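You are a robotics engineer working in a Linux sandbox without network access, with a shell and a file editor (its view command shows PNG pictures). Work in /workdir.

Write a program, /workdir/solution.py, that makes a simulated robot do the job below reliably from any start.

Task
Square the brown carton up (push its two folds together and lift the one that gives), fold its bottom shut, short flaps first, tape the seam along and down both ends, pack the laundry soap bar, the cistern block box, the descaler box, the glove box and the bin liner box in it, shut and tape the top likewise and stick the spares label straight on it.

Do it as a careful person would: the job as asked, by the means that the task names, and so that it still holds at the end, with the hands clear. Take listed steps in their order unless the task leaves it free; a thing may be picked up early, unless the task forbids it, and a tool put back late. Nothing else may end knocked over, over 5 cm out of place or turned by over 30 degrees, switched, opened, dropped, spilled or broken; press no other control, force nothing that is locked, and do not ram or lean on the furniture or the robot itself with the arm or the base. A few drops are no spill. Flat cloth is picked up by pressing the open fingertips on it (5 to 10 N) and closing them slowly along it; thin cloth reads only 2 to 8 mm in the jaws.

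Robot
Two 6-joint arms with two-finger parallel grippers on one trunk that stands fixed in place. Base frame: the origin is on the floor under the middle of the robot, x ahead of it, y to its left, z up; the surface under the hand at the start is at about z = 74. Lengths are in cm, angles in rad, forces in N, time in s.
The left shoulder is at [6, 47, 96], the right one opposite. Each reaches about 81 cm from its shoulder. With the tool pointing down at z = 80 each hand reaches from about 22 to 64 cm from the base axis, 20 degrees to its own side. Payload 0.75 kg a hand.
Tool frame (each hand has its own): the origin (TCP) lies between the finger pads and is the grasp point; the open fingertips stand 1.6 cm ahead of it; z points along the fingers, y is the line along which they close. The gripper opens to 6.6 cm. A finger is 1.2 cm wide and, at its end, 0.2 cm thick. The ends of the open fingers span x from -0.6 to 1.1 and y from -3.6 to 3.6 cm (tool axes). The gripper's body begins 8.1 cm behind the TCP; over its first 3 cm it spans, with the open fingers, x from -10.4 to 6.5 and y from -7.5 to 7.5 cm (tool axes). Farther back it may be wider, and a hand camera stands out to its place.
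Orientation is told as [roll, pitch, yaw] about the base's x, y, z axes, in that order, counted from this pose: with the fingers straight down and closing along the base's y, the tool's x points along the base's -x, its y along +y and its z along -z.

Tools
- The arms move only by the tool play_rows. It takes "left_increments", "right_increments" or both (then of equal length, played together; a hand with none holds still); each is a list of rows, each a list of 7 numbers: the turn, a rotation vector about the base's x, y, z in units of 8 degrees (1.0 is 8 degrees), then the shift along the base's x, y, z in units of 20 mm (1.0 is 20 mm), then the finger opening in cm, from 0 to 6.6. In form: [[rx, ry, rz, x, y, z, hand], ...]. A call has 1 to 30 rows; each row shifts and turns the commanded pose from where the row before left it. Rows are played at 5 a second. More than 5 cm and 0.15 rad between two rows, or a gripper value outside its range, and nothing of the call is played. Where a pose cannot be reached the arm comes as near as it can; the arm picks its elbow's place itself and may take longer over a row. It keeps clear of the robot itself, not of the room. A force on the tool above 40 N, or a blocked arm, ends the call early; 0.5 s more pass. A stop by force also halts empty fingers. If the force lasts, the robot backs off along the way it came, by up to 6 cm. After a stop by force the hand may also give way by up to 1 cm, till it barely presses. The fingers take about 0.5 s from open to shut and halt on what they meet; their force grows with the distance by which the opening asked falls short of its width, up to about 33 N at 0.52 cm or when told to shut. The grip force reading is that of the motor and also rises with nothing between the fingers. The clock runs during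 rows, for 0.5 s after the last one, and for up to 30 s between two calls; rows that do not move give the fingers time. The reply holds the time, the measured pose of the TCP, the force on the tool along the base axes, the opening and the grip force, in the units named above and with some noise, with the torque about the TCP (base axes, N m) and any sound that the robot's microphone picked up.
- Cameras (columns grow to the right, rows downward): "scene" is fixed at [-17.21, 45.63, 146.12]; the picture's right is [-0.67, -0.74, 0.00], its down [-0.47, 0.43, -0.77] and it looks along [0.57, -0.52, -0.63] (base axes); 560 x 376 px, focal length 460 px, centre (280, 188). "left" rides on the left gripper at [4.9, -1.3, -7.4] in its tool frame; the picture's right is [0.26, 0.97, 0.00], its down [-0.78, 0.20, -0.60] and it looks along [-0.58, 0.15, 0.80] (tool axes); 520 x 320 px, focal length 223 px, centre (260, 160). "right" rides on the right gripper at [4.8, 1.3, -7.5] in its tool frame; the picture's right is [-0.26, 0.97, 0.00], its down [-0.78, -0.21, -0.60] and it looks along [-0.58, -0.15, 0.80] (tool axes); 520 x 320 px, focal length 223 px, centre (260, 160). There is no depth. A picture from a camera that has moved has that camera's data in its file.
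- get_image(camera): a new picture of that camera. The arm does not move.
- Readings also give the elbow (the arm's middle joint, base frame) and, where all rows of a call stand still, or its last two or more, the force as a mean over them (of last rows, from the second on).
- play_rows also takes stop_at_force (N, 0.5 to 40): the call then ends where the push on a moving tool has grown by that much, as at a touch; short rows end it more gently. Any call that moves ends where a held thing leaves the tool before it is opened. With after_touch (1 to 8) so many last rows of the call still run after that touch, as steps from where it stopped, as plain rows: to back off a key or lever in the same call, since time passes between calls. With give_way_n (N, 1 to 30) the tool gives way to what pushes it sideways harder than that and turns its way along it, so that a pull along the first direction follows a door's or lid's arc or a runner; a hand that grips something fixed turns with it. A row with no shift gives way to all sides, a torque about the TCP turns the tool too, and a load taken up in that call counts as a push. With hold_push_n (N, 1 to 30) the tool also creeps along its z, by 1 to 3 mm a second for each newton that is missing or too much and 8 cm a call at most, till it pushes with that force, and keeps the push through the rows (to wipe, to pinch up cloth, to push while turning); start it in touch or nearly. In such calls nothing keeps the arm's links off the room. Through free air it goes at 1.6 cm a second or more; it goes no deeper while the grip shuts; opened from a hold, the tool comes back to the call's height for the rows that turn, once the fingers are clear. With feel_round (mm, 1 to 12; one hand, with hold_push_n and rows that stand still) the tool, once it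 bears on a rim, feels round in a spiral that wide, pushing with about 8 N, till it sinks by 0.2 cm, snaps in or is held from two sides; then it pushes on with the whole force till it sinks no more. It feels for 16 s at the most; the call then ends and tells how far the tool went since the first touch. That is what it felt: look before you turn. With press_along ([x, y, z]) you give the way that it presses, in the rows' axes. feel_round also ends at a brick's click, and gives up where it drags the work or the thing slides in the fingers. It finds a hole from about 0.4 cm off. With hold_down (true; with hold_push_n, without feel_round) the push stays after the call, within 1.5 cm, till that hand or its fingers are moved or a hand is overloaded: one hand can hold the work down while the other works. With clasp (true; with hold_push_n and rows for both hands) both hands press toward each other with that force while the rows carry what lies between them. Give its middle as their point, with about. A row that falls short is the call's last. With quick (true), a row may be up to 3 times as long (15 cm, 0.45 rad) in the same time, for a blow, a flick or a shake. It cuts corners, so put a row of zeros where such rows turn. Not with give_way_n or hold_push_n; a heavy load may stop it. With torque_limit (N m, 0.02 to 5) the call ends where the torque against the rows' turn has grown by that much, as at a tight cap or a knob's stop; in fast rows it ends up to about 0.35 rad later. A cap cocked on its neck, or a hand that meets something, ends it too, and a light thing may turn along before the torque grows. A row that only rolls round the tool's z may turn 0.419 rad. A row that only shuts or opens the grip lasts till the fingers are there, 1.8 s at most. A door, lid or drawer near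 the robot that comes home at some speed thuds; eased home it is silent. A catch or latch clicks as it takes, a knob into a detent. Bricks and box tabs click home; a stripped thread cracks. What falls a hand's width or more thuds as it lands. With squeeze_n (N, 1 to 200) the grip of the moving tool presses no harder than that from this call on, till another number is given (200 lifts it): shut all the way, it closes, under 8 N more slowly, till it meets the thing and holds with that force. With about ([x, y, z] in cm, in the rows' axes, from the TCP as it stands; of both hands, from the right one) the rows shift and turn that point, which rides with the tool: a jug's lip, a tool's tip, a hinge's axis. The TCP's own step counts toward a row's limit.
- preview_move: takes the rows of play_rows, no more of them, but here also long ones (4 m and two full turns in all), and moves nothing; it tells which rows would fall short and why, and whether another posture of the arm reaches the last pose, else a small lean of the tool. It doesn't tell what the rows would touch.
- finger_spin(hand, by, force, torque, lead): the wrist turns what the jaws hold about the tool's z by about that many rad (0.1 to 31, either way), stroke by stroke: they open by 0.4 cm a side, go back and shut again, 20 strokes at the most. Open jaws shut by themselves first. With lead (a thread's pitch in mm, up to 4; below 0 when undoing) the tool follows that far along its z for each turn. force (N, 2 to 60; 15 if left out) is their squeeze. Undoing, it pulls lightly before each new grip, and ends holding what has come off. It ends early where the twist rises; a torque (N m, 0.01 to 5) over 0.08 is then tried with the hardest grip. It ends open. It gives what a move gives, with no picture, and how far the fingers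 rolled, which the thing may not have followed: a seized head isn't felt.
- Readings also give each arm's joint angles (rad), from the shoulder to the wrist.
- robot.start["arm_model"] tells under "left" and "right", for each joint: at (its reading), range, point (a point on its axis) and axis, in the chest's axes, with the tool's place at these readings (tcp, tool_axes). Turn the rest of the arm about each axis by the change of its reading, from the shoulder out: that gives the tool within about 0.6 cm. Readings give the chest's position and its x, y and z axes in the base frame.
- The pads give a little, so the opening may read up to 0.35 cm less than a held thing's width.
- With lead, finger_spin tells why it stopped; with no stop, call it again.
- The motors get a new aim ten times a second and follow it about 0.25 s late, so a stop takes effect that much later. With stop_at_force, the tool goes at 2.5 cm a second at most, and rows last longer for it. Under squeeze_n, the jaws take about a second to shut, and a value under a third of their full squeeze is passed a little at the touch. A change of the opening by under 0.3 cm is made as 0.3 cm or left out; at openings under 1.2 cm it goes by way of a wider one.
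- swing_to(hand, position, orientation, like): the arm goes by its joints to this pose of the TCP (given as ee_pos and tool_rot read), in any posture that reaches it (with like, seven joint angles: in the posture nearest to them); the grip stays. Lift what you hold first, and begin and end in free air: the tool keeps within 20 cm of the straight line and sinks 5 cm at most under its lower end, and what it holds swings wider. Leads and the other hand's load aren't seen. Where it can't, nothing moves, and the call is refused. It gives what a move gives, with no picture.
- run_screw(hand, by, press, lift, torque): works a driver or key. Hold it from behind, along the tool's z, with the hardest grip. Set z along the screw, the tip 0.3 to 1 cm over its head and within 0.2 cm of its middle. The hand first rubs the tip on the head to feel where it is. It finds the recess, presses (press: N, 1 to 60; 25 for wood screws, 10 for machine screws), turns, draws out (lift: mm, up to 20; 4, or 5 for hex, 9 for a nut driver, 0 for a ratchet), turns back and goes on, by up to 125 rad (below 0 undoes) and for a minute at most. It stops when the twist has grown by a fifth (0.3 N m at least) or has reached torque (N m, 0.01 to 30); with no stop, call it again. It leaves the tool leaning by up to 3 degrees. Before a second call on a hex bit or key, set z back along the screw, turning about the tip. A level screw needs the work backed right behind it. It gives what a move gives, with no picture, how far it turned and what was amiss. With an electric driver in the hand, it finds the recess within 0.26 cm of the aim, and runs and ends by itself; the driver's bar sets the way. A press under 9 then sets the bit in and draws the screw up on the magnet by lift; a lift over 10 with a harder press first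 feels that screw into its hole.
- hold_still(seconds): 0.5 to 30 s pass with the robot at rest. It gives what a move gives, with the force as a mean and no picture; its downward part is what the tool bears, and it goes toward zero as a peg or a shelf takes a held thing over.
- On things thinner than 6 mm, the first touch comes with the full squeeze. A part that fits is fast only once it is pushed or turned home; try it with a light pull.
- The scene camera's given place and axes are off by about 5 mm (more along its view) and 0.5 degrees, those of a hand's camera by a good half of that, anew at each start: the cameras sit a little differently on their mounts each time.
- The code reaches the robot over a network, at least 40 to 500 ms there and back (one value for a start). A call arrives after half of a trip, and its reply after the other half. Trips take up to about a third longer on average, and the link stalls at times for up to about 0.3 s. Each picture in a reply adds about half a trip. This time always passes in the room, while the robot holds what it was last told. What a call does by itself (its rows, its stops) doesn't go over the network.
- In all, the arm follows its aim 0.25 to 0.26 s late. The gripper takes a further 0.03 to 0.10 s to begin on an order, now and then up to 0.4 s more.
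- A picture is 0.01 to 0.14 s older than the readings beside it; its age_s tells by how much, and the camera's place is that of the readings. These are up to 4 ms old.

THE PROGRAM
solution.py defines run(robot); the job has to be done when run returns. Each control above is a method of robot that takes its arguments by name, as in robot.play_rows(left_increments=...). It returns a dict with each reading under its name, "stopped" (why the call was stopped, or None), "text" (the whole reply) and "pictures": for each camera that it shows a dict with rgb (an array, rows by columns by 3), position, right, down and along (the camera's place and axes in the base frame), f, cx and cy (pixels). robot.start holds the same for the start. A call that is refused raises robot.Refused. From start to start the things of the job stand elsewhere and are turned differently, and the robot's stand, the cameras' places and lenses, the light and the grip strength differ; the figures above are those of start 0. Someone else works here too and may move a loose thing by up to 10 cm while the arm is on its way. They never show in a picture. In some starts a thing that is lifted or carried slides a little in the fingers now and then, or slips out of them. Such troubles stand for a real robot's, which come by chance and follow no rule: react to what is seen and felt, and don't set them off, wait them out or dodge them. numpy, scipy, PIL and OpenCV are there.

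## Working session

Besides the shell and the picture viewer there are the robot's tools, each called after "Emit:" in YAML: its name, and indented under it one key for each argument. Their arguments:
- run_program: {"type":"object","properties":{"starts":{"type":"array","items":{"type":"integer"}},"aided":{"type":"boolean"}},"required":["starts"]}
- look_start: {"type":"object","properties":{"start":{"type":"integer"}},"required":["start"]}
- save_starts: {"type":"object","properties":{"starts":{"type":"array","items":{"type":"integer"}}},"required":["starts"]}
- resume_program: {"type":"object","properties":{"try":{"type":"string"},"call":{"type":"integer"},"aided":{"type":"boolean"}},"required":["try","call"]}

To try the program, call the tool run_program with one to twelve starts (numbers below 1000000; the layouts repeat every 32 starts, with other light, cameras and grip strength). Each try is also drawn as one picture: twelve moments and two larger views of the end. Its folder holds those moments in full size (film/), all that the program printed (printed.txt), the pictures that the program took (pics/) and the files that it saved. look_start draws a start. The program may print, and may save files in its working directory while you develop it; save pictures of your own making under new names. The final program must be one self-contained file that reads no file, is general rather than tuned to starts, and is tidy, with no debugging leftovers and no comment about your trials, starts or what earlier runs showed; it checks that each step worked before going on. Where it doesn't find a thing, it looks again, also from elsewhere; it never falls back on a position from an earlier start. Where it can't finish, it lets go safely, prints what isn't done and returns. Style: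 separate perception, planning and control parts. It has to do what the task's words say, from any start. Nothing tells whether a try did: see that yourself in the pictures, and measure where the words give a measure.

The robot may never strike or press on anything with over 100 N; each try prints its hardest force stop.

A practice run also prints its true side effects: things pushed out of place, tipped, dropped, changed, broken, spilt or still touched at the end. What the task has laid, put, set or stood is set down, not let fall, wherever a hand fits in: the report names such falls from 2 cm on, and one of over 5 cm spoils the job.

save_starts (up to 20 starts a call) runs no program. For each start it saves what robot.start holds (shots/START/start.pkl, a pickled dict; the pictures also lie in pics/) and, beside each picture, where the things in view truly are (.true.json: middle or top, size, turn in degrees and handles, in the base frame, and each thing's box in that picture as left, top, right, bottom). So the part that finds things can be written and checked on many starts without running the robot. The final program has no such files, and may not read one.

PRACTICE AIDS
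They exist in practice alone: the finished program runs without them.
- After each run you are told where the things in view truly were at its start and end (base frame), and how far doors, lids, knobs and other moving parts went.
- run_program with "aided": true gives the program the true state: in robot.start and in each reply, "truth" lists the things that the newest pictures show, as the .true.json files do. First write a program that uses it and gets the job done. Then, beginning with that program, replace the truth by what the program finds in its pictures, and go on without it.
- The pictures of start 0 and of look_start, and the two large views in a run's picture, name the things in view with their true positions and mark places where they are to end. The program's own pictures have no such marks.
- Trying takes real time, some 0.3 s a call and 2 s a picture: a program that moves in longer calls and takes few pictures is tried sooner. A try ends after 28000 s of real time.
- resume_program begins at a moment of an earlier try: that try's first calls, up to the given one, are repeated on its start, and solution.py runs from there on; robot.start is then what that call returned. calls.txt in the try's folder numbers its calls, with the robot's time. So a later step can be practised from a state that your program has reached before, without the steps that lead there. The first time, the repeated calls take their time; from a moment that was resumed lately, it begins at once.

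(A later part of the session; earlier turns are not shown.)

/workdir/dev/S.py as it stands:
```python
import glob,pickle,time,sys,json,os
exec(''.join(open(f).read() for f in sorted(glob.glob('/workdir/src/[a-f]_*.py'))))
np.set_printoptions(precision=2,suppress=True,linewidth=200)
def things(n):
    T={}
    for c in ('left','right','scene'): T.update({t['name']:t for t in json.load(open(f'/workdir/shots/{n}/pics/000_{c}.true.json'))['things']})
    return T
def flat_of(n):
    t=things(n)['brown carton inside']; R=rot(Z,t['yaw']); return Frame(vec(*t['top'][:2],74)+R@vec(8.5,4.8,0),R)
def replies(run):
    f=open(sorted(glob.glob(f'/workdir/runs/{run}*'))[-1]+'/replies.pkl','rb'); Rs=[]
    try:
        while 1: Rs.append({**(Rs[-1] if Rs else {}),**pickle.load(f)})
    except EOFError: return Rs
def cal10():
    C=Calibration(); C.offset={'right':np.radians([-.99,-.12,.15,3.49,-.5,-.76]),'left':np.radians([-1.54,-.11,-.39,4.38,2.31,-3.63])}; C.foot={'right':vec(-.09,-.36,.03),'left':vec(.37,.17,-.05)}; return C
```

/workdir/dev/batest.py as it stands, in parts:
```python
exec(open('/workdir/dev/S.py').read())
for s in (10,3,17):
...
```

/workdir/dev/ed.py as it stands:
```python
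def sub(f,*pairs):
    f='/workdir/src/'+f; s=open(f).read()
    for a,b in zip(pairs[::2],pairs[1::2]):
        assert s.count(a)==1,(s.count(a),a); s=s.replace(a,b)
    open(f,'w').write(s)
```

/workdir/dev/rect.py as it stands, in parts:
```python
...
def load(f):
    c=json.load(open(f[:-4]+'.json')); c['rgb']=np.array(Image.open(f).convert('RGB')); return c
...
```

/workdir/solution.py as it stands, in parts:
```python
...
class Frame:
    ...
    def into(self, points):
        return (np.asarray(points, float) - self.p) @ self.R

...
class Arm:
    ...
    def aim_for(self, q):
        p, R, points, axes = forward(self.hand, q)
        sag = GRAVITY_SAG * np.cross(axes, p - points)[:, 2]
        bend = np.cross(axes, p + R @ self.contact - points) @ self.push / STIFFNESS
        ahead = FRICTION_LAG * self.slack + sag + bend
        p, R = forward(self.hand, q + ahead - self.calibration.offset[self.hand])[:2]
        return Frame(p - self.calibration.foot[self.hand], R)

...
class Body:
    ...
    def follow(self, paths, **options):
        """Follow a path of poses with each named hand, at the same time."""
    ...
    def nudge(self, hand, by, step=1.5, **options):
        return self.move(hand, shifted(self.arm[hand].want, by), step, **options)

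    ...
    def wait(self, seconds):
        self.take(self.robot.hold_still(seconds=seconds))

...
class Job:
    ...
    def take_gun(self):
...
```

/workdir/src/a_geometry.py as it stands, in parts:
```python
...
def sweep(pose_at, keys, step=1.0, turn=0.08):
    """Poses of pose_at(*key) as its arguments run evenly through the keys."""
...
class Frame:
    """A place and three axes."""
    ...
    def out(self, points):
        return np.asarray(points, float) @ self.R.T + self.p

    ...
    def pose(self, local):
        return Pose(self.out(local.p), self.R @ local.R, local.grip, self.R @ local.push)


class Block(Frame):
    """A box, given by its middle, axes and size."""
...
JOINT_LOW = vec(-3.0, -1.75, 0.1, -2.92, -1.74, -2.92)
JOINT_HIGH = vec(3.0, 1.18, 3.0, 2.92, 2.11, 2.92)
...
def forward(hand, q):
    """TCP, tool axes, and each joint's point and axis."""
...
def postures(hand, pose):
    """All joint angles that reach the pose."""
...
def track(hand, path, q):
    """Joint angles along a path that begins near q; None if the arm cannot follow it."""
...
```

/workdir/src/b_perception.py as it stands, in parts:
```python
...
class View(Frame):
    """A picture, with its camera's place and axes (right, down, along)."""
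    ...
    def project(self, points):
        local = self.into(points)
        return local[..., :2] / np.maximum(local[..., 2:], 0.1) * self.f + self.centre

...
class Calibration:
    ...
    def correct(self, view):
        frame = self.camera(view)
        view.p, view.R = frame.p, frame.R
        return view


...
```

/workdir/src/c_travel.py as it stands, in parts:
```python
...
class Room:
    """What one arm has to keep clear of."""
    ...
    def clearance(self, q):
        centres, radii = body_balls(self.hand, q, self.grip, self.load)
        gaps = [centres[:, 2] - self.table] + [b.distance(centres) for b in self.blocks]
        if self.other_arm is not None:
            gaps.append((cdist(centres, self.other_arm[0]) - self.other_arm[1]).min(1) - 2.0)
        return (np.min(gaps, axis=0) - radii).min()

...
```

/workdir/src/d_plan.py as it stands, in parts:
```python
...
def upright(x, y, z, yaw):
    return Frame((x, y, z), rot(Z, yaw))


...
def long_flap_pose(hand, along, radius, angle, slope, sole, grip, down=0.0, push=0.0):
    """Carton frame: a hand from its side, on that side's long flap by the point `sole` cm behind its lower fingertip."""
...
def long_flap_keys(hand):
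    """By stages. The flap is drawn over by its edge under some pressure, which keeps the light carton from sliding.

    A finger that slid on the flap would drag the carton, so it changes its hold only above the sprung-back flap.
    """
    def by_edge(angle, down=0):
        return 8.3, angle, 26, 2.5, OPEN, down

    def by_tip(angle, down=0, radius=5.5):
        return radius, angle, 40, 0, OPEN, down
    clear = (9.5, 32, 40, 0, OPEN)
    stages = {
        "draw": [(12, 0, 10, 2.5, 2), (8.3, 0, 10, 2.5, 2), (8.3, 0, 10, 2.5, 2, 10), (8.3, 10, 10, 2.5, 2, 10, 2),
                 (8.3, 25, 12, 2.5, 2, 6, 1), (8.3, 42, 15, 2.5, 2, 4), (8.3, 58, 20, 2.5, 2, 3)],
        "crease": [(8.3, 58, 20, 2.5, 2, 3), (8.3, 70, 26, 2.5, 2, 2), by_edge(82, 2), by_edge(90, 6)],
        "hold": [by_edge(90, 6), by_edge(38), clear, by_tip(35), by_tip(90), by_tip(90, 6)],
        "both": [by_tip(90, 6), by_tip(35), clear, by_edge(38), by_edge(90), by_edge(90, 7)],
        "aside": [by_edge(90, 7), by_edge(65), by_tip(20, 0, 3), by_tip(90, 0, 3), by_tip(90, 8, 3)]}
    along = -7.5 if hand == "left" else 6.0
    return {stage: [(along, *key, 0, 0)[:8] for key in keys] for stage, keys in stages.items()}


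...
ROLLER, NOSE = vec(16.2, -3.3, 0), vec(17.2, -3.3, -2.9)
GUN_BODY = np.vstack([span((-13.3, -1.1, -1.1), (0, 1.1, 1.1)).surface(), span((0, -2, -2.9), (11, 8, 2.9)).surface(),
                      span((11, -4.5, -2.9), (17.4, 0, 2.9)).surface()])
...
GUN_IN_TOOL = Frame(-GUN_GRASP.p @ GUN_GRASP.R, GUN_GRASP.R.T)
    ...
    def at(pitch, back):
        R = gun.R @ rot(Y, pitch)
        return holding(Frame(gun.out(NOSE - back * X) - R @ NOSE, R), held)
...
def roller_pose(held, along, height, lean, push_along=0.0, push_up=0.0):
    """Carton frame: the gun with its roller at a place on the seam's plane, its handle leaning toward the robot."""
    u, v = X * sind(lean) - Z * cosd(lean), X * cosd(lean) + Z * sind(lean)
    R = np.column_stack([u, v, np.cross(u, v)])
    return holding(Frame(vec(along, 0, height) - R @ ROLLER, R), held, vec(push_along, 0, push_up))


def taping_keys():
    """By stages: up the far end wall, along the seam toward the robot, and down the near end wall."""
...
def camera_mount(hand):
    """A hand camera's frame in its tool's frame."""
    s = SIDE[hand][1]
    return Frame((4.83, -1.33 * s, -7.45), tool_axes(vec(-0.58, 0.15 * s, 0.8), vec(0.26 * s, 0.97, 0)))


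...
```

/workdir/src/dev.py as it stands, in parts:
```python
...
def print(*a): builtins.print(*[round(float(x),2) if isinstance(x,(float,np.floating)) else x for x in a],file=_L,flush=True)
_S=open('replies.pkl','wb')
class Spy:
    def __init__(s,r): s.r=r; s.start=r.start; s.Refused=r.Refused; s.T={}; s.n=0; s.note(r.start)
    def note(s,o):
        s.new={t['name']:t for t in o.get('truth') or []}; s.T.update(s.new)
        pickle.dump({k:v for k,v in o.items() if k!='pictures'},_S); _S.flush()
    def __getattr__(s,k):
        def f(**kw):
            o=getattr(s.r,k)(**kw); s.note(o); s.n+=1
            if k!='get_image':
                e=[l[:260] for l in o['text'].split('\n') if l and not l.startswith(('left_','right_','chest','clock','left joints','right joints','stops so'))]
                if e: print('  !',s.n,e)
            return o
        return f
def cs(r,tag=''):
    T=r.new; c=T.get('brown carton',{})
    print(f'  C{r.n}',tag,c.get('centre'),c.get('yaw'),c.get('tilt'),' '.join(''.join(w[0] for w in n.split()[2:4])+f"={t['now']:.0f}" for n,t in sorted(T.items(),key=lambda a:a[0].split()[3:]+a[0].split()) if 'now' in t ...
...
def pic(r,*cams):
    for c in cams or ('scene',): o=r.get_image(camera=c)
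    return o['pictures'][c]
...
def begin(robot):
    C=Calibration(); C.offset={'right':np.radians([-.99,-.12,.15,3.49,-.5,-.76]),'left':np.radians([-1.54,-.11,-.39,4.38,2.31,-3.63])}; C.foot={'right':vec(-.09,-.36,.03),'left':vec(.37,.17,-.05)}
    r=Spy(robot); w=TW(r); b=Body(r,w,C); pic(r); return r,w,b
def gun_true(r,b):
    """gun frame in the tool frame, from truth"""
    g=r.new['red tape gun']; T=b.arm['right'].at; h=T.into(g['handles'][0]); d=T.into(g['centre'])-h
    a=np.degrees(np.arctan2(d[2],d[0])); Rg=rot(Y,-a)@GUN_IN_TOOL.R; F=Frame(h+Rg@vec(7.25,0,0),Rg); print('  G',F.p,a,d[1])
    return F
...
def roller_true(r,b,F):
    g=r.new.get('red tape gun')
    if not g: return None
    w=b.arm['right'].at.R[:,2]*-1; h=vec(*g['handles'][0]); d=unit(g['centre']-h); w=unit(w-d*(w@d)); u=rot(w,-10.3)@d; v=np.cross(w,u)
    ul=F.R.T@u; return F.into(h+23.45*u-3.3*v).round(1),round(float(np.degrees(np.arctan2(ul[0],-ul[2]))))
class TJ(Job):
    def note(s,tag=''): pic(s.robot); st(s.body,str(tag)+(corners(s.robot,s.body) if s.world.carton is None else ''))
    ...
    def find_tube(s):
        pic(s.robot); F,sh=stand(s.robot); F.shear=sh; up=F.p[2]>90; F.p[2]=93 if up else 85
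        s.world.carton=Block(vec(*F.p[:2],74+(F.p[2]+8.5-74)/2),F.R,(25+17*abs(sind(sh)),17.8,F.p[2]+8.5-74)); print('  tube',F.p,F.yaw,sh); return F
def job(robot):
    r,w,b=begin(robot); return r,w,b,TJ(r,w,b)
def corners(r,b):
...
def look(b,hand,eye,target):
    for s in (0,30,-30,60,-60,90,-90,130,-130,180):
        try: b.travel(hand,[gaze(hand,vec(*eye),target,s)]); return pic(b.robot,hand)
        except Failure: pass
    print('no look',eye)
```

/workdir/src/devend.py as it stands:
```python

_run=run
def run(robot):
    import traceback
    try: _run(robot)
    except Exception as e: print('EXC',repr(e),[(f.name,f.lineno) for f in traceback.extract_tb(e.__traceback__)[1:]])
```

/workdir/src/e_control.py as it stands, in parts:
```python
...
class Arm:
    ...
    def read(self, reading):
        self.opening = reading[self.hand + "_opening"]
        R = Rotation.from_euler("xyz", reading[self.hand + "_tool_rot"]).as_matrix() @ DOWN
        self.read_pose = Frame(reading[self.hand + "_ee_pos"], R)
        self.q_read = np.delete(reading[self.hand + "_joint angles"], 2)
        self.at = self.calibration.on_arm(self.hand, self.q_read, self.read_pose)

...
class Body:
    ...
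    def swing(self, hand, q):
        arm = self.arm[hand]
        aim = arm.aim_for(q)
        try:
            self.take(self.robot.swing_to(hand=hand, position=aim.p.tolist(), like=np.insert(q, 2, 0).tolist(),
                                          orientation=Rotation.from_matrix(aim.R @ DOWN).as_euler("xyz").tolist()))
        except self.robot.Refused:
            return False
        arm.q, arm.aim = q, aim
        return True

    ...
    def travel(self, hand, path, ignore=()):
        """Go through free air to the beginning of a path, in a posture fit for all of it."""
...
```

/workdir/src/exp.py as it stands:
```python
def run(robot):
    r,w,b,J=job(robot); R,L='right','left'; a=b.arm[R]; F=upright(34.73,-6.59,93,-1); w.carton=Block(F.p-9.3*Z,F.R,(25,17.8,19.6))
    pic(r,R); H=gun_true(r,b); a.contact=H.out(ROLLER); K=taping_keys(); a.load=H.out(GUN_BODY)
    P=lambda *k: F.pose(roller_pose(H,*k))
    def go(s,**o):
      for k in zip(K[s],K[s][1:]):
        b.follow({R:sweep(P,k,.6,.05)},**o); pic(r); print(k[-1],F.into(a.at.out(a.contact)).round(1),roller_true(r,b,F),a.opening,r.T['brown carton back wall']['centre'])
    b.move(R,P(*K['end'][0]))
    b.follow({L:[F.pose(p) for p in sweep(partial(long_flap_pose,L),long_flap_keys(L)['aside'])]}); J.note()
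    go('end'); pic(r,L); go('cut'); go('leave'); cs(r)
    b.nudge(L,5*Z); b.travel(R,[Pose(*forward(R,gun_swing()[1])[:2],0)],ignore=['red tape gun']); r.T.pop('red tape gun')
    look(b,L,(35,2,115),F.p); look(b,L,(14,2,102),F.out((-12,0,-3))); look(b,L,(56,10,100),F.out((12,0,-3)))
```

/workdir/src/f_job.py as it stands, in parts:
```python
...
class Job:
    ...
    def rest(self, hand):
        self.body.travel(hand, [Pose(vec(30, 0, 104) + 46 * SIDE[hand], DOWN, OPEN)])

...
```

```bash
cd /workdir && dev/l 170; dev/v 3 1 -3:
```

```text
/workdir/runs/059_start10 201 389.4 s get_image
  G [ 2.92 -0.03 -0.18] -0.25 -1.72
  C5  l[-0.1 -0.  -0.3] r[-1.1  0.5 -0.2] None None None bb=90 fb=90 rb=90 bt=7 bw=92
  ! 6 ['heard: rip, rip']
(-6, 1.6, -5, -2, -5) [-6.6  0.1  1.5] (array([-6.9, -0.1,  1.6]), -5) 2.17 [34.3, -16.3, 87.9]
  ! 8 ['heard: rip']
(-12, 1.6, 5, -2, -4) [-9.3 -0.8  1.3] (array([-4.9, -1.4,  1.7]), 24) 2.51 [34.1, -16.4, 87.9]
  ! 10 ['heard: rip']
(-13.6, 1, 25, -2, -2) [-15.4  -0.1   0.2] (array([-15.5,  -1.8,  -0. ]), 23) 2.17 [34.1, -16.4, 87.9]
(-13.8, -1, 48, 0, -2) [-14.3  -0.5  -1.9] (array([-14.6,  -2.2,  -2.3]), 46) 2.17 [34.1, -16.4, 87.9]
(-13.6, -3, 48, 3, -3) [-13.5  -0.9  -4. ] (array([-13.7,  -2.6,  -4.4]), 46) 2.17 [34.1, -16.4, 87.9]
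(-13.6, -7.5, 48, 3, -3) [-13.5  -0.6  -8. ] (array([-14. ,  -2.4,  -8.5]), 47) 2.17 [34.1, -16.4, 87.9]
(-13.6, -7.5, 30, 3, -2) [-15.4   0.6  -7.1] (array([-15.9,  -1.2,  -7.5]), 30) 2.2 [34.1, -16.4, 87.9]
  ! 21 ['heard: snap']
(-17, -7, 40, 0, 0) [-17.4  -0.   -7.1] (array([-17.7,  -0.9,  -7.7]), 39) 2.2 [34.2, -16.4, 87.9]
(-17, 5, 40, 0, 0) [-17.3  -0.    4.9] (array([-17.8,  -1.1,   4.3]), 39) 2.2 [34.2, -16.4, 87.9]
  C24  [35.2, 1.0, 87.9] 179.0 90 bb=90 fb=90 lb=90 rb=90 bw=92
  ! 28 ['heard: thud']
/workdir/runs/059_start10 3
```

View /workdir/v/a.png

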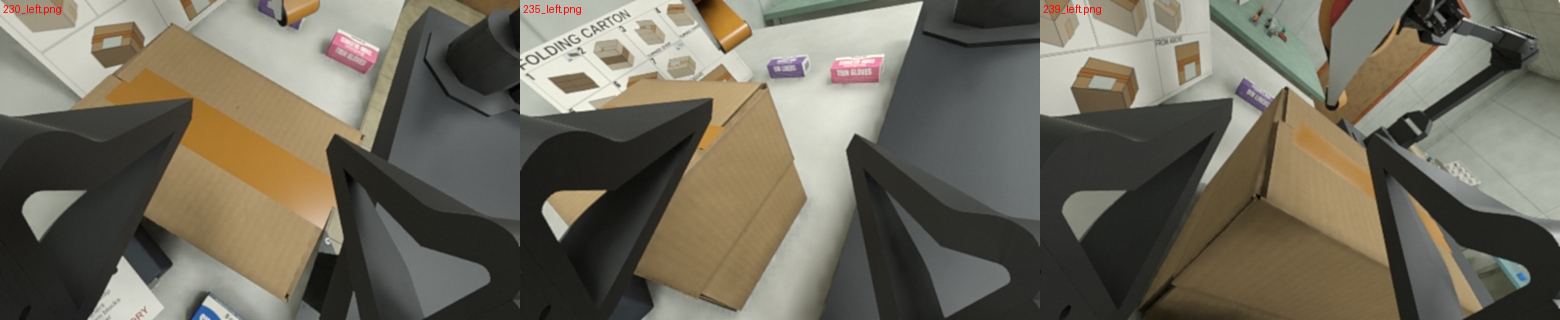

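```bash
cd /workdir && tail -14 runs/059_start10/calls.txt | tr '\n' ';'
```

```text
188 359.7 s get_image;189 361.1 s play_rows;190 365.9 s play_rows;191 370.3 s play_rows;192 375.4 s play_rows;193 375.4 s get_image;194 376.7 s play_rows;195 378.2 s swing_to;196 380.9 s play_rows;197 381.0 s get_image;198 383.4 s play_rows;199 384.7 s swing_to;200 389.3 s play_rows;201 389.4 s get_image;
```

```bash
cd /workdir && dev/b <<'E'
def run(robot):
    r,w,b,J=job(robot); R,L='right','left'; a=b.arm[R]; F=upright(39.9,-4.8,93,-4); w.carton=Block(F.p-9.3*Z,F.R,(25,17.8,19.6))
    pic(r,R); H=gun_true(r,b); a.contact=H.out(ROLLER); a.load=H.out(GUN_BODY); ob=w.obstacles; w.obstacles=lambda ig: ob(['red tape gun'])
    P=lambda *k: F.pose(roller_pose(H,*k))
    J.rest(L); b.travel(R,[P(0,12,0)]); c=F.out((0,0,15))
    for e in ((0,20,15),(12,16,12),(-12,16,12)):
        look(b,L,F.out(e),c+3*Z)
    pic(r)
E
```

```text
(no output)
```

Emit:
resume_program:
  try: "059_start10"
  call: 201
  aided: true

```text
start 10: the program ran to its end; ended at 428 s after 14 calls; force stops 0; side effects: sp gun is still touched; picture: runs/060_start10/film.png
truly, at the start (base frame, cm): brown carton middle [38.3, -12.6, 74.2], turned -81.0 degrees; laundry soap bar middle [36.8, 33.6, 75.7], turned 66.0 degrees; brown carton inside top [33.6, -13.3, 82.8], turned -81.0 degrees; cistern block box middle [28.8, 13.2, 75.5], turned -10.0 degrees; descaler box middle [25.2, 26.7, 75.8], turned -92.0 degrees; glove box middle [28.2, -46.0, 75.9], turned 1.0 degrees; bin liner box middle [47.2, -48.7, 76.0], turned 1.0 degrees; spares label middle [44.1, 13.5, 81.5], turned -108.0 degrees; brown carton back bottom flap middle [31.3, -30.8, 75.2], turned to 0.0 degrees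 (shut 90.0, open 0.0); brown carton back wall middle [40.9, -29.3, 75.2], turned to 178.0 degrees (shut 90.0, open 0.0); brown carton front bottom flap middle [28.7, -14.0, 74.2], turned to 0.0 degrees (shut 90.0, open 0.0); brown carton left bottom flap middle [28.6, -10.5, 74.9], turned to 0.0 degrees (shut 90.0, open 0.0); brown carton left wall middle [37.7, -9.1, 74.9], turned to 2.0 degrees (shut 90.0, open 0.0); brown carton back top flap middle [50.4, -27.9, 75.2], turned to 0.0 degrees (shut 90.0, open 0.0); brown carton front top flap middle [47.8, -11.1, 74.2], turned to 0.0 degrees (shut 90.0, open 0.0); brown carton left top flap middle [46.9, -7.7, 74.9], turned to 0.0 degrees (shut 90.0, open 0.0)
truly, at the end (base frame, cm): laundry soap bar middle [36.8, 33.6, 75.7], turned 66.0 degrees; cistern block box middle [28.8, 13.2, 75.5], turned -10.0 degrees; descaler box middle [25.2, 26.7, 75.8], turned -92.0 degrees; glove box middle [28.2, -46.0, 75.9], turned 1.0 degrees; bin liner box middle [47.2, -48.7, 76.0], turned 1.0 degrees; spares label middle [44.0, 13.8, 81.5], turned -110.0 degrees; red tape gun middle [44.9, -4.8, 118.8], turned -155.0 degrees; brown carton front bottom flap middle [40.2, -0.5, 93.2], turned to 90.1 degrees (shut 90.0, open 0.0); brown carton right bottom flap middle [31.8, -4.5, 92.8], turned to 89.9 degrees (shut 90.0, open 0.0); brown carton back bottom flap middle [39.0, -9.1, 93.2], turned to 90.2 degrees (shut 90.0, open 0.0); brown carton right wall middle [27.5, -4.0, 87.9], turned to 87.9 degrees (shut 90.0, open 0.0); brown carton back wall middle [38.8, -13.5, 87.9], turned to 92.1 degrees (shut 90.0, open 0.0); label feeder middle [46.4, 12.9, 77.7], turned -110.0 degrees; brown carton back top flap middle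 [38.8, -13.4, 78.3], turned to 0.3 degrees (shut 90.0, open 0.0)
truly, parts that move: brown carton back bottom flap turns from 90 (shut) to 0 (open) degrees: 0 at the start, 0 to 90.3 on the way, 90.2 at the end; brown carton back wall turns from 90 (shut) to 0 (open) degrees: 178 at the start, 92.1 to 178 on the way, 92.1 at the end; brown carton front bottom flap turns from 90 (shut) to 0 (open) degrees: 0 at the start, 0 to 90.3 on the way, 90.1 at the end; brown carton left bottom flap turns from 90 (shut) to 0 (open) degrees: 0 at the start, 0 to 89.9 on the way, 89.9 at the end; brown carton left wall turns from 90 (shut) to 0 (open) degrees: 2 at the start, 2 to 87.9 on the way, 87.9 at the end; brown carton back top flap turns from 90 (shut) to 0 (open) degrees: 0 at the start, 0 to 7 on the way, 0.3 at the end; brown carton front top flap turns from 90 (shut) to 0 (open) degrees: 0 at the start, 0 to 1.4 on the way, 1.4 at the end; brown carton left top flap turns from 90 (shut) to 0 (open) degrees: 0 at the start, 0 to 0.1 on the way, 0.1 at the end
```

```bash
cd /workdir && dev/l 170; dev/v 2 1.6 left
```

```text
/workdir/runs/060_start10 215 428.0 s get_image
  G [ 3.27 -0.03 -0.42] -5.4 -1.59
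/workdir/runs/060_start10 4
```

View /workdir/v/a.png

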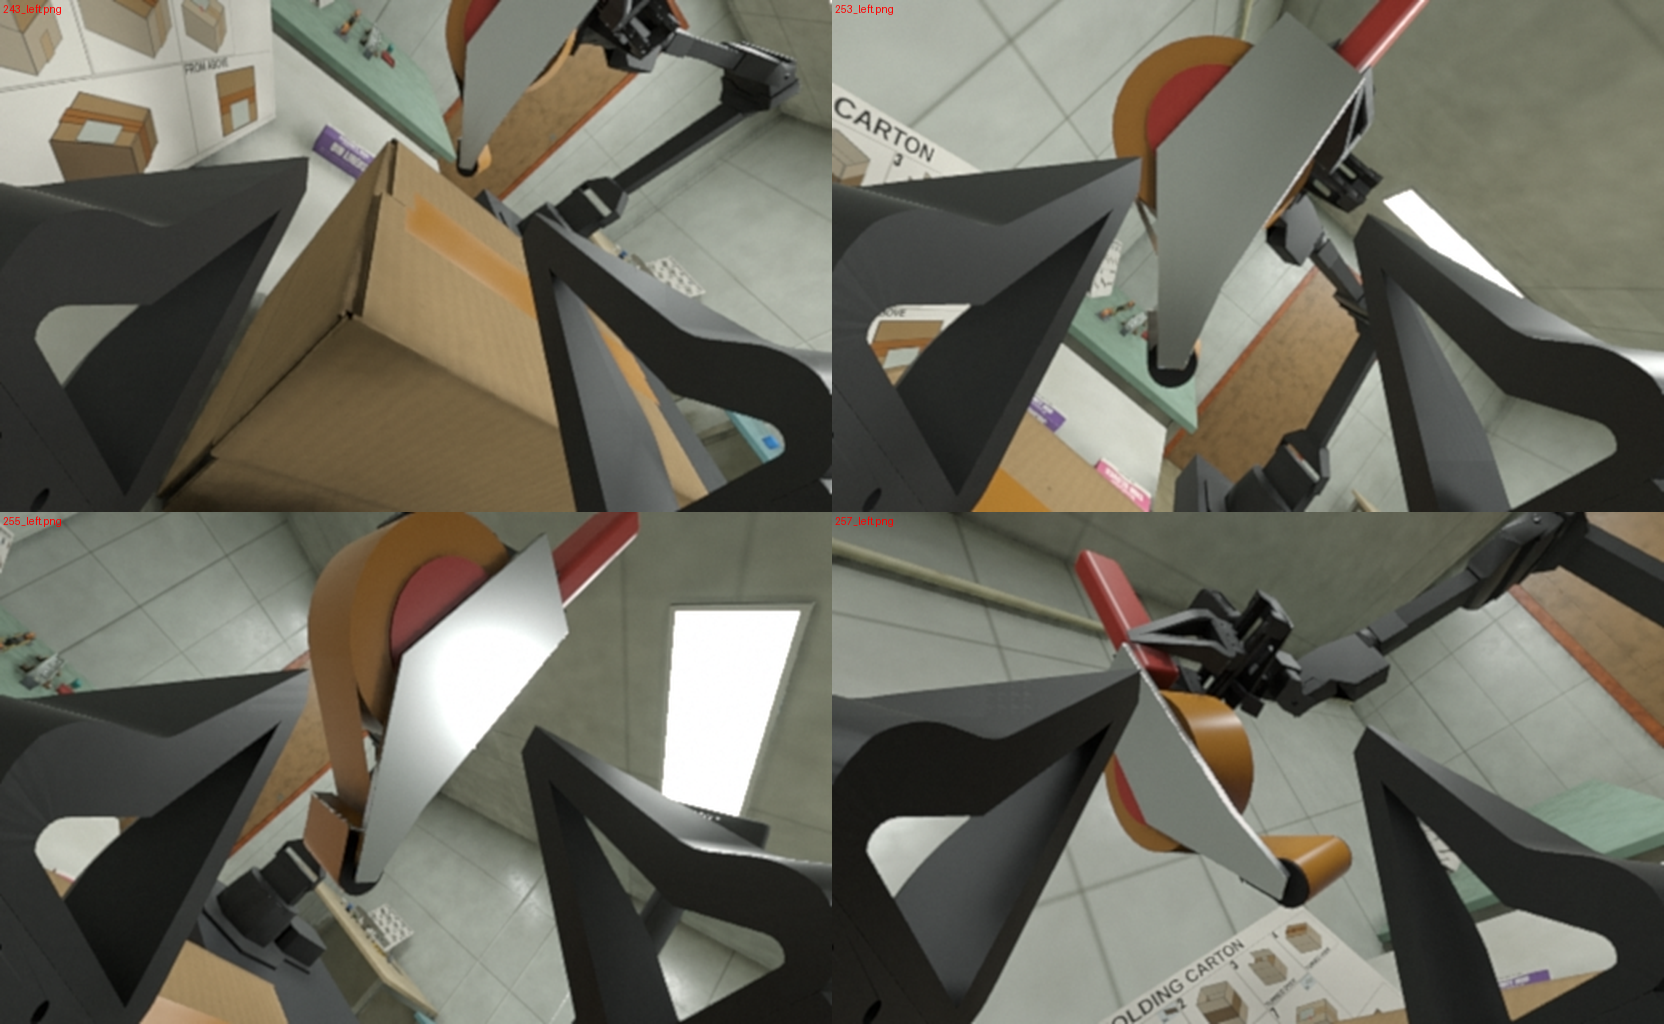

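```bash
cd /workdir && python3 - <<'E'
exec(open('/workdir/dev/S.py').read())
from PIL import Image
Rs=replies('060'); C=cal10(); F=upright(39.9,-4.8,93,-4); out=[]
for n in (253,255):
    j=json.load(open(f'runs/060_start10/pics/{n}_left.json')); j['rgb']=np.array(Image.open(f'runs/060_start10/pics/{n}_left.png').convert('RGB'))
    r=min(Rs,key=lambda r:np.linalg.norm(Frame(*forward('left',np.delete(r['left_joint angles'],2))[:2]).out(camera_mount('left').p)-j['position']))
    v=C.correct(View('left',j,np.delete(r['left_joint angles'],2)))
    s=50; xs,zs=np.meshgrid(np.arange(-4,10,1/s),np.arange(24,9,-1/s))
    px=v.project(F.out(np.stack([xs,xs*0+2.6,zs],-1))).astype(np.float32)
    im=cv2.remap(v.rgb,px[...,0],px[...,1],cv2.INTER_CUBIC); im=(255*(im/255.)**.6).astype(np.uint8); im[::s,::2]=(0,255,255); im[::2,::s]=(0,255,255); out.append(im)
Image.fromarray(np.hstack(out)).save('v/a.png')
E
```

```text
(no output)
```

View /workdir/v/a.png

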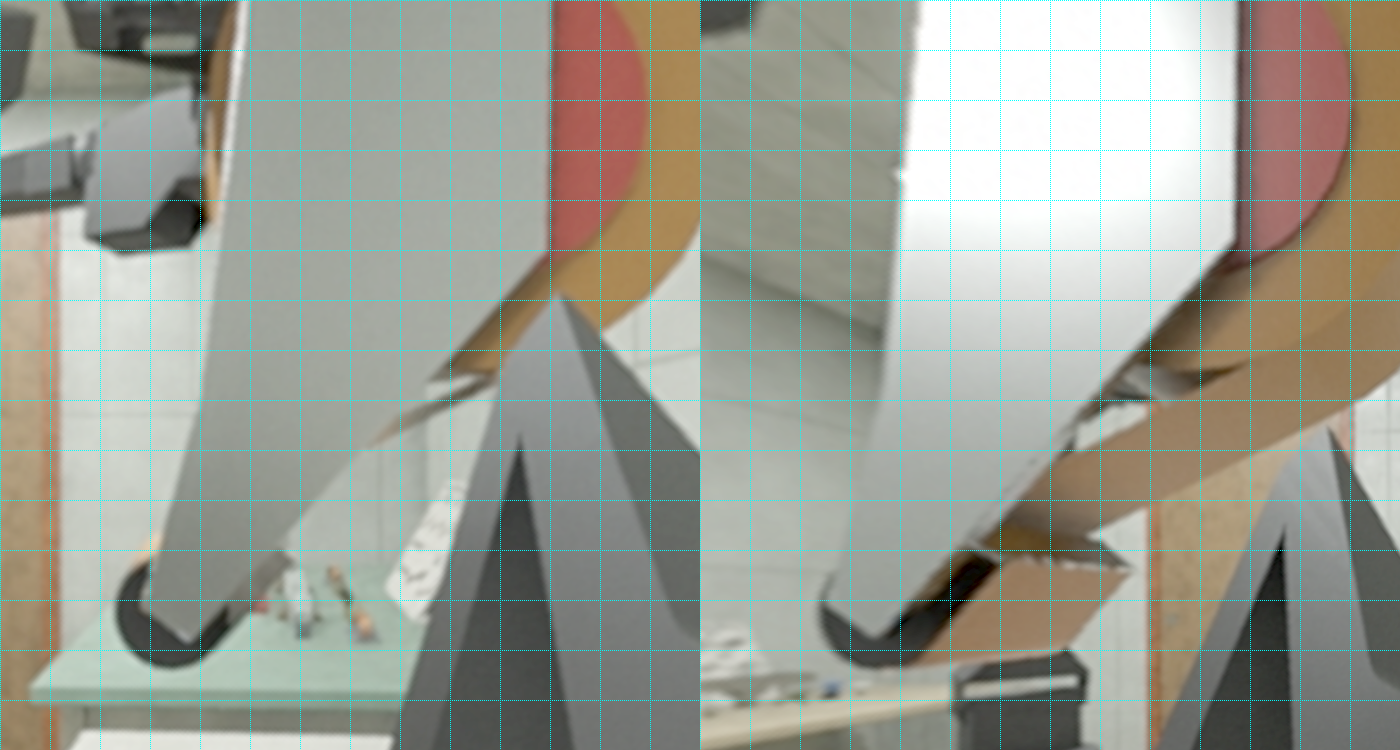

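```bash
cd /workdir && python3 - <<'E'
exec(open('/workdir/dev/S.py').read())
for z in (93,85):
 for y in (0,-6,-12):
  for x in (34,38,42,46):
    F=upright(x,y,z,0); P=lambda *k: F.pose(roller_pose(GUN_IN_TOOL,*k)); s=''
    for n in (48,56,64,72):
        path=sweep(P,[(0,1.6,-8),(-12,1.6,10),(-13.6,0,n),(-13.6,-6,n)]); q=[q for q in postures('right',path[0]) if q[4]<0]; run=q and track('right',path,q[0])
        s+=' ----------' if not run else f" {min((np.array(run)-JOINT_LOW).min(),(JOINT_HIGH-np.array(run)).min()):.2f}/{min(Room('right',74,[],None,0,GUN_IN_TOOL.out(GUN_BODY)).clearance(q) for q in run):5.1f}"
    s+=' |'
    for n in (10,-10,-30,-50):
        path=sweep(P,[(0,1.6,-8),(12,1.6,n),(13.6,-5,n)]); q=[q for q in postures('right',path[0]) if q[4]<0]; run=q and track('right',path,q[0])
        s+=' ----' if not run else f" {min((np.array(run)-JOINT_LOW).min(),(JOINT_HIGH-np.array(run)).min()):.2f}"
    print(z,y,x,s)
E
```

```text
93 0 34  0.61/  3.6 0.60/  3.7 0.59/  3.6 0.59/  3.5 | 0.60 0.37 ---- ----
93 0 38  0.64/  6.3 0.61/  5.9 0.59/  5.4 0.58/  4.7 | 0.48 ---- ---- ----
93 0 42  0.65/  7.2 0.64/  7.2 0.62/  7.2 0.60/  5.1 | 0.32 ---- ---- ----
93 0 46  0.51/  6.2 0.51/  6.2 0.51/  6.2 0.51/  5.1 | ---- ---- ---- ----
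93 -6 34  0.40/  3.6 0.38/  3.7 0.37/  3.6 0.37/  3.5 | 0.59 0.48 0.20 ----
93 -6 38  0.43/  6.3 0.40/  5.9 0.38/  5.4 0.37/  4.7 | 0.57 0.32 ---- ----
93 -6 42  0.48/  7.5 0.44/  7.0 0.41/  6.6 0.39/  5.1 | 0.44 ---- ---- ----
93 -6 46  0.56/  7.3 0.50/  7.3 0.46/  6.7 0.44/  5.1 | 0.25 ---- ---- ----
93 -12 34  0.21/  2.6 0.18/  1.8 0.17/  1.3 0.17/  1.3 | 0.47 0.45 0.30 ----
93 -12 38  0.24/  2.7 0.20/  1.9 0.17/  1.3 0.16/  1.3 | 0.46 0.41 ---- ----
93 -12 42  0.31/  3.0 0.26/  2.0 0.22/  1.4 0.19/  1.3 | 0.45 0.21 ---- ----
93 -12 46  0.40/  4.5 0.33/  2.8 0.29/  1.7 0.25/  1.4 | 0.36 ---- ---- ----
85 0 34  0.54/ -1.4 0.48/ -2.1 0.41/ -2.5 0.35/ -2.9 | 0.47 0.26 ---- ----
85 0 38  0.55/  2.0 0.48/  1.7 0.41/ -0.6 0.34/ -2.9 | 0.37 0.09 ---- ----
85 0 42  0.55/  3.3 0.49/  1.7 0.43/ -0.6 0.35/ -2.9 | 0.23 ---- ---- ----
85 0 46  0.44/  3.3 0.44/  1.7 0.44/ -0.6 0.38/ -2.2 | ---- ---- ---- ----
85 -6 34  0.37/ -1.4 0.33/ -2.1 0.24/ -2.5 0.16/ -2.9 | 0.54 0.36 0.08 ----
85 -6 38  0.40/  2.0 0.34/  1.7 0.25/ -0.6 0.16/ -2.9 | 0.46 0.22 ---- ----
85 -6 42  0.43/  3.3 0.36/  1.7 0.27/ -0.6 0.18/ -2.9 | 0.33 ---- ---- ----
85 -6 46  0.45/  3.3 0.38/  1.7 0.30/ -0.6 0.22/ -2.2 | 0.17 ---- ---- ----
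85 -12 34  0.17/ -1.4 0.15/ -2.1 0.03/ -2.5 ---------- | 0.43 0.42 0.17 ----
85 -12 38  0.21/  1.3 0.17/  1.3 0.05/ -0.6 ---------- | 0.43 0.30 ---- ----
85 -12 42  0.27/  1.6 0.21/  1.3 0.10/ -0.6 ---------- | 0.40 0.12 ---- ----
85 -12 46  0.34/  3.3 0.26/  1.7 0.16/ -0.6 0.06/ -2.2 | 0.26 ---- ---- ----
```

```bash
cd /workdir && PYTHONPATH=dev python3 - <<'E'
from ed import sub
sub('dev.py','''class Spy:
    def __init__(s,r): s.r=r; s.start=r.start; s.Refused=r.Refused; s.T={}; s.n=0; s.note(r.start)
''','''import io,base64,zlib
class _P(pickle.Pickler):
    def persistent_id(s,o):
        if isinstance(o,type) and o.__module__==Frame.__module__: return o.__name__
        if isinstance(o,Spy): return '_spy'
class _U(pickle.Unpickler):
    def persistent_load(s,n): return globals()[n]
_K=open('states.pkl','wb')
class Spy:
    def __init__(s,r):
        global _spy; _spy=s; s.r=r; s.start=r.start; s.Refused=r.Refused; s.T={}; s.n=FROM; s.job=None; s.note(r.start)
    def save(s):
        f=io.BytesIO(); _P(f).dump((s.job,s.T)); pickle.dump((s.n,zlib.compress(f.getvalue(),1)),_K); _K.flush()
''','s.note(o); s.n+=1','s.note(o); s.n+=1; s.save()',
'''    r,w,b=begin(robot); return r,w,b,TJ(r,w,b)''','''    if STATE:
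        r=Spy(robot); J,r.T=_U(io.BytesIO(zlib.decompress(base64.b64decode(STATE)))).load(); r.job=J; J.body.wait(.5); return r,J.world,J.body,J
    r,w,b=begin(robot); r.job=TJ(r,w,b); return r,w,b,r.job''')
sub('d_plan.py','''by_edge(65), by_tip(20, 0, 3), by_tip(90, 0, 3), by_tip(90, 8, 3)]}''','''by_edge(65), (4, 40, 30, 0, 0), (3.5, 90, 30, 0, 0), (3.5, 90, 30, 0, 0, 9)]}''')
E
cat > dev/b <<'E'
#!/bin/bash
# b [k] [RUN CALL]
rm -f /workdir/v/a.png
cd /workdir; if [ "$1" = k ]; then shift; else cat > src/exp.py; fi
python3 - $1 $2 > /tmp/state.py <<'P'
import sys,glob,pickle,base64
st=None; n=int(sys.argv[2]) if len(sys.argv)>2 else 0
if n:
    try:
        f=open(sorted(glob.glob(f'runs/{sys.argv[1]}*'))[0]+'/states.pkl','rb')
        while st is None:
            k,s=pickle.load(f)
            if k==n: st=base64.b64encode(s).decode()
    except (OSError,EOFError): print('no state',file=sys.stderr)
print(f'\nFROM={n}; STATE={st!r}')
P
cat src/[a-f]*_*.py /tmp/state.py src/dev.py src/exp.py src/devend.py > solution.py
E
dev/b 057 124 <<'E'
def run(robot):
    r,w,b,J=job(robot); R,L='right','left'; a=b.arm[R]; F=J.F=J.find_tube(); w.carton=Block(F.p-9.3*Z,F.R,(25,17.8,19.6))
    l=b.arm[L]; l.push=-7*Z; l.q=track(L,[F.pose(long_flap_pose(L,*long_flap_keys(L)['both'][-1]))],l.q)[0]; l.aim=l.aim_for(l.q)
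    J.take_gun(); pic(r,R); H=J.H=gun_true(r,b); a.contact=H.out(ROLLER); K=taping_keys()
    P=lambda *k: F.pose(roller_pose(H,*k))
    b.travel(R,sweep(P,sum(K.values(),[])),ignore=['red tape gun']); last=[K['reach'][0]]
    def go(*K,**o):
      for k in K:
        k=(*k,0,0)[:5]; b.follow({R:sweep(P,[last[0],k],.6,.05)},**o); last[0]=k; pic(r); print(r.n,k,F.into(a.at.out(a.contact)).round(1),roller_true(r,b,F),a.opening,r.T['brown carton back wall']['centre'])
    go(*K['reach'][1:],free=True)
    go((13.5,-5,0),(13.5,-5,0,-4,0),(13.5,-2.5,0,-4,1),(13.5,0,0,-4,2),(13.5,2,0,0,3),(12,2.6,0,-1,2),(11,1.6,0,-2,-4),(7,1.6,-8,-2,-5),(1,1.6,-8,-2,-5))
    b.follow({L:[F.pose(p) for p in sweep(partial(long_flap_pose,L),long_flap_keys(L)['aside'])]}); J.note()
    go((-6,1.6,-5,-2,-5),(-10,1.6,10,-1,-4),(-10.5,1.6,40,0,-4),(-12,1.5,58,-1,-3),(-13.2,1.1,58,0,-3),(-13.5,0,58,3,-3),(-13.5,-2,58,5,-2),(-13.5,-5.5,58,5,-2))
    go((-13.5,-5.5,48,5,-2),(-13.5,-5.5,42,5,-2),(-13.5,-5.5,36,5,-2),(-17,-5.5,45),(-17,5,45)); cs(r)
    b.nudge(L,5*Z); look(b,L,(50,10,100),F.out((12,0,-3)))
E
```

```text
no state
```

Emit:
resume_program:
  try: "057_start10"
  call: 124
  aided: true

```text
start 10: the program ran to its end; ended at 251 s after 2 calls; force stops 0; side effects: sp carton back bottom is still touched; sp carton front bottom is still touched; picture: runs/061_start10/film.png
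truly, at the start (base frame, cm): brown carton middle [38.3, -12.6, 74.2], turned -81.0 degrees; laundry soap bar middle [36.8, 33.6, 75.7], turned 66.0 degrees; brown carton inside top [33.6, -13.3, 82.8], turned -81.0 degrees; cistern block box middle [28.8, 13.2, 75.5], turned -10.0 degrees; descaler box middle [25.2, 26.7, 75.8], turned -92.0 degrees; glove box middle [28.2, -46.0, 75.9], turned 1.0 degrees; bin liner box middle [47.2, -48.7, 76.0], turned 1.0 degrees; spares label middle [44.1, 13.5, 81.5], turned -108.0 degrees; brown carton back bottom flap middle [31.3, -30.8, 75.2], turned to 0.0 degrees (shut 90.0, open 0.0); brown carton back wall middle [40.9, -29.3, 75.2], turned to 178.0 degrees (shut 90.0, open 0.0); brown carton front bottom flap middle [28.7, -14.0, 74.2], turned to 0.0 degrees (shut 90.0, open 0.0); brown carton left bottom flap middle [28.6, -10.5, 74.9], turned to 0.0 degrees (shut 90.0, open 0.0); brown carton left wall middle [37.7, -9.1, 74.9], turned to 2.0 degrees (shut 90.0, open 0.0); brown carton back top flap middle [50.4, -27.9, 75.2], turned to 0.0 degrees (shut 90.0, open 0.0); brown carton front top flap middle [47.8, -11.1, 74.2], turned to 0.0 degrees (shut 90.0, open 0.0); brown carton left top flap middle [46.9, -7.7, 74.9], turned to 0.0 degrees (shut 90.0, open 0.0)
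truly, at the end (base frame, cm): laundry soap bar middle [36.8, 33.6, 75.7], turned 66.0 degrees; brown carton inside top [35.0, -6.6, 92.6], turned 179.0 degrees; cistern block box middle [28.8, 13.2, 75.5], turned -10.0 degrees; descaler box middle [25.2, 26.7, 75.8], turned -92.0 degrees; glove box middle [28.2, -46.0, 75.9], turned 1.0 degrees; bin liner box middle [47.2, -48.7, 76.0], turned 1.0 degrees; spares label middle [44.0, 13.8, 81.5], turned -110.0 degrees; brown carton right bottom flap middle [26.9, -6.6, 92.8], turned to 90.0 degrees (shut 90.0, open 0.0); brown carton back bottom flap middle [34.4, -10.9, 93.2], turned to 90.3 degrees (shut 90.0, open 0.0); brown carton right wall middle [22.5, -6.4, 87.9], turned to 87.9 degrees (shut 90.0, open 0.0); brown carton front bottom flap middle [35.1, -2.2, 93.3], turned to 89.4 degrees (shut 90.0, open 0.0); brown carton back wall middle [34.3, -15.3, 87.9], turned to 92.1 degrees (shut 90.0, open 0.0); brown carton back top flap middle [34.3, -15.3, 78.3], turned to 0.0 degrees (shut 90.0, open 0.0); label feeder middle [46.4, 12.9, 77.7], turned -110.0 degrees; carton leaflet middle [72.2, -28.6, 87.3], turned -99.0 degrees
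truly, parts that move: brown carton back bottom flap turns from 90 (shut) to 0 (open) degrees: 0 at the start, 0 to 90.3 on the way, 90.3 at the end; brown carton back wall turns from 90 (shut) to 0 (open) degrees: 178 at the start, 92.1 to 178 on the way, 92.1 at the end; brown carton front bottom flap turns from 90 (shut) to 0 (open) degrees: 0 at the start, 0 to 89.4 on the way, 89.4 at the end; brown carton left bottom flap turns from 90 (shut) to 0 (open) degrees: 0 at the start, 0 to 0 on the way, 0 at the end; brown carton left wall turns from 90 (shut) to 0 (open) degrees: 2 at the start, 2 to 2 on the way, 2 at the end; brown carton back top flap turns from 90 (shut) to 0 (open) degrees: 0 at the start, 0 to 0 on the way, 0 at the end; brown carton front top flap turns from 90 (shut) to 0 (open) degrees: 0 at the start, 0 to 0 on the way, 0 at the end; brown carton left top flap turns from 90 (shut) to 0 (open) degrees: 0 at the start, 0 to 0 on the way, 0 at the end
```

```bash
cd /workdir && dev/l 170; dev/v 2 1.3 -2:
```

```text
/workdir/runs/061_start10 126 251.2 s get_image
EXC TypeError("'NoneType' object is not subscriptable") [('run', 1097), ('find_tube', 1078), ('stand', 1047)]
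/workdir/runs/061_start10 2
```

View /workdir/v/a.png

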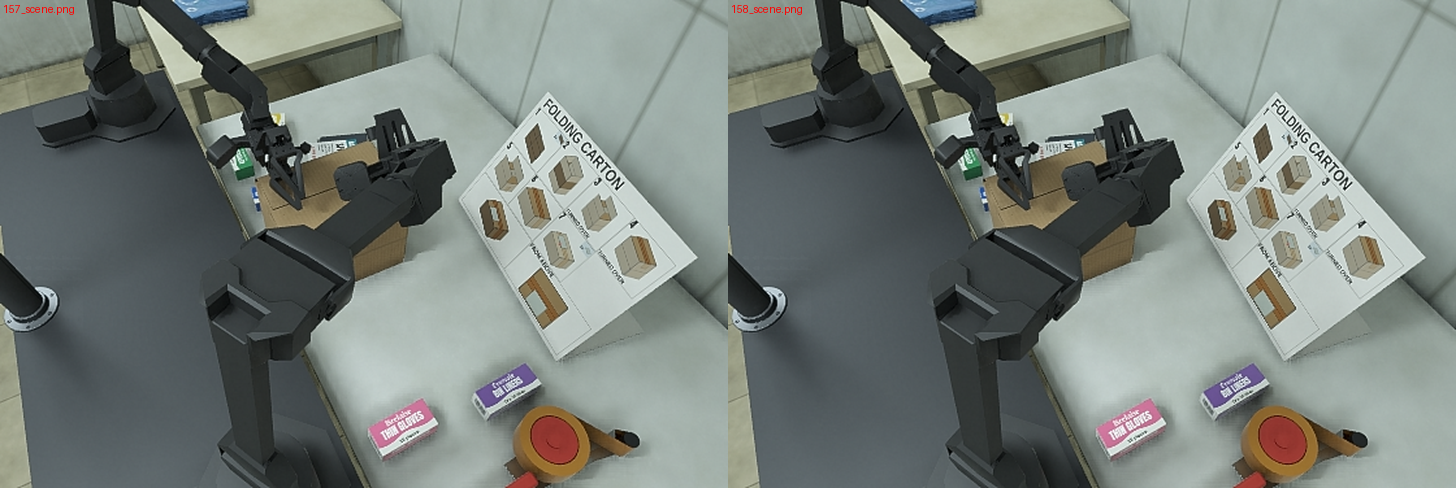

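```bash
cd /workdir && sed -i 's/F=J.F=J.find_tube()/F=J.F=upright(34.73,-6.59,93,-1)/' src/exp.py && dev/b k 057 124
```

```text
no state
```

Emit:
resume_program:
  try: "057_start10"
  call: 124
  aided: true

```text
start 10: the program ran to its end; ended at 373 s after 70 calls; force stops 0; side effects: sp gun is still touched; picture: runs/062_start10/film.png
truly, at the start (base frame, cm): brown carton middle [38.3, -12.6, 74.2], turned -81.0 degrees; laundry soap bar middle [36.8, 33.6, 75.7], turned 66.0 degrees; brown carton inside top [33.6, -13.3, 82.8], turned -81.0 degrees; cistern block box middle [28.8, 13.2, 75.5], turned -10.0 degrees; descaler box middle [25.2, 26.7, 75.8], turned -92.0 degrees; glove box middle [28.2, -46.0, 75.9], turned 1.0 degrees; bin liner box middle [47.2, -48.7, 76.0], turned 1.0 degrees; spares label middle [44.1, 13.5, 81.5], turned -108.0 degrees; brown carton back bottom flap middle [31.3, -30.8, 75.2], turned to 0.0 degrees (shut 90.0, open 0.0); brown carton back wall middle [40.9, -29.3, 75.2], turned to 178.0 degrees (shut 90.0, open 0.0); brown carton front bottom flap middle [28.7, -14.0, 74.2], turned to 0.0 degrees (shut 90.0, open 0.0); brown carton left bottom flap middle [28.6, -10.5, 74.9], turned to 0.0 degrees (shut 90.0, open 0.0); brown carton left wall middle [37.7, -9.1, 74.9], turned to 2.0 degrees (shut 90.0, open 0.0); brown carton back top flap middle [50.4, -27.9, 75.2], turned to 0.0 degrees (shut 90.0, open 0.0); brown carton front top flap middle [47.8, -11.1, 74.2], turned to 0.0 degrees (shut 90.0, open 0.0); brown carton left top flap middle [46.9, -7.7, 74.9], turned to 0.0 degrees (shut 90.0, open 0.0)
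truly, at the end (base frame, cm): brown carton middle [35.1, 2.2, 87.9], turned 179.0 degrees; laundry soap bar middle [36.8, 33.6, 75.7], turned 66.0 degrees; brown carton inside top [35.0, -6.4, 92.6], turned 179.0 degrees; cistern block box middle [28.8, 13.2, 75.5], turned -10.0 degrees; descaler box middle [25.2, 26.7, 75.8], turned -92.0 degrees; glove box middle [28.2, -46.0, 75.9], turned 1.0 degrees; bin liner box middle [47.2, -48.7, 76.0], turned 1.0 degrees; spares label middle [44.0, 13.8, 81.5], turned -110.0 degrees; red tape gun middle [11.0, -5.9, 111.3], turned -1.0 degrees; brown carton left bottom flap middle [42.6, -6.4, 92.8], turned to 90.0 degrees (shut 90.0, open 0.0); brown carton left wall middle [46.9, -6.7, 87.9], turned to 87.9 degrees (shut 90.0, open 0.0); brown carton front bottom flap middle [35.1, -2.1, 93.2], turned to 90.3 degrees (shut 90.0, open 0.0); brown carton left top flap middle [46.9, -6.7, 78.7], turned to -0.1 degrees (shut 90.0, open 0.0); brown carton back bottom flap middle [34.4, -10.8, 93.2], turned to 90.2 degrees (shut 90.0, open 0.0); label feeder middle [46.4, 12.9, 77.7], turned -110.0 degrees; brown carton front top flap middle [35.1, 2.1, 78.3], turned to 1.5 degrees (shut 90.0, open 0.0)
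truly, parts that move: brown carton back bottom flap turns from 90 (shut) to 0 (open) degrees: 0 at the start, 0 to 90.3 on the way, 90.2 at the end; brown carton back wall turns from 90 (shut) to 0 (open) degrees: 178 at the start, 92.1 to 178 on the way, 92.1 at the end; brown carton front bottom flap turns from 90 (shut) to 0 (open) degrees: 0 at the start, 0 to 90.3 on the way, 90.3 at the end; brown carton left bottom flap turns from 90 (shut) to 0 (open) degrees: 0 at the start, 0 to 90 on the way, 90 at the end; brown carton left wall turns from 90 (shut) to 0 (open) degrees: 2 at the start, 2 to 87.9 on the way, 87.9 at the end; brown carton back top flap turns from 90 (shut) to 0 (open) degrees: 0 at the start, -0.1 to 1 on the way, 0.1 at the end; brown carton front top flap turns from 90 (shut) to 0 (open) degrees: 0 at the start, 0 to 1.5 on the way, 1.5 at the end; brown carton left top flap turns from 90 (shut) to 0 (open) degrees: 0 at the start, -0.1 to 0 on the way, -0.1 at the end
```

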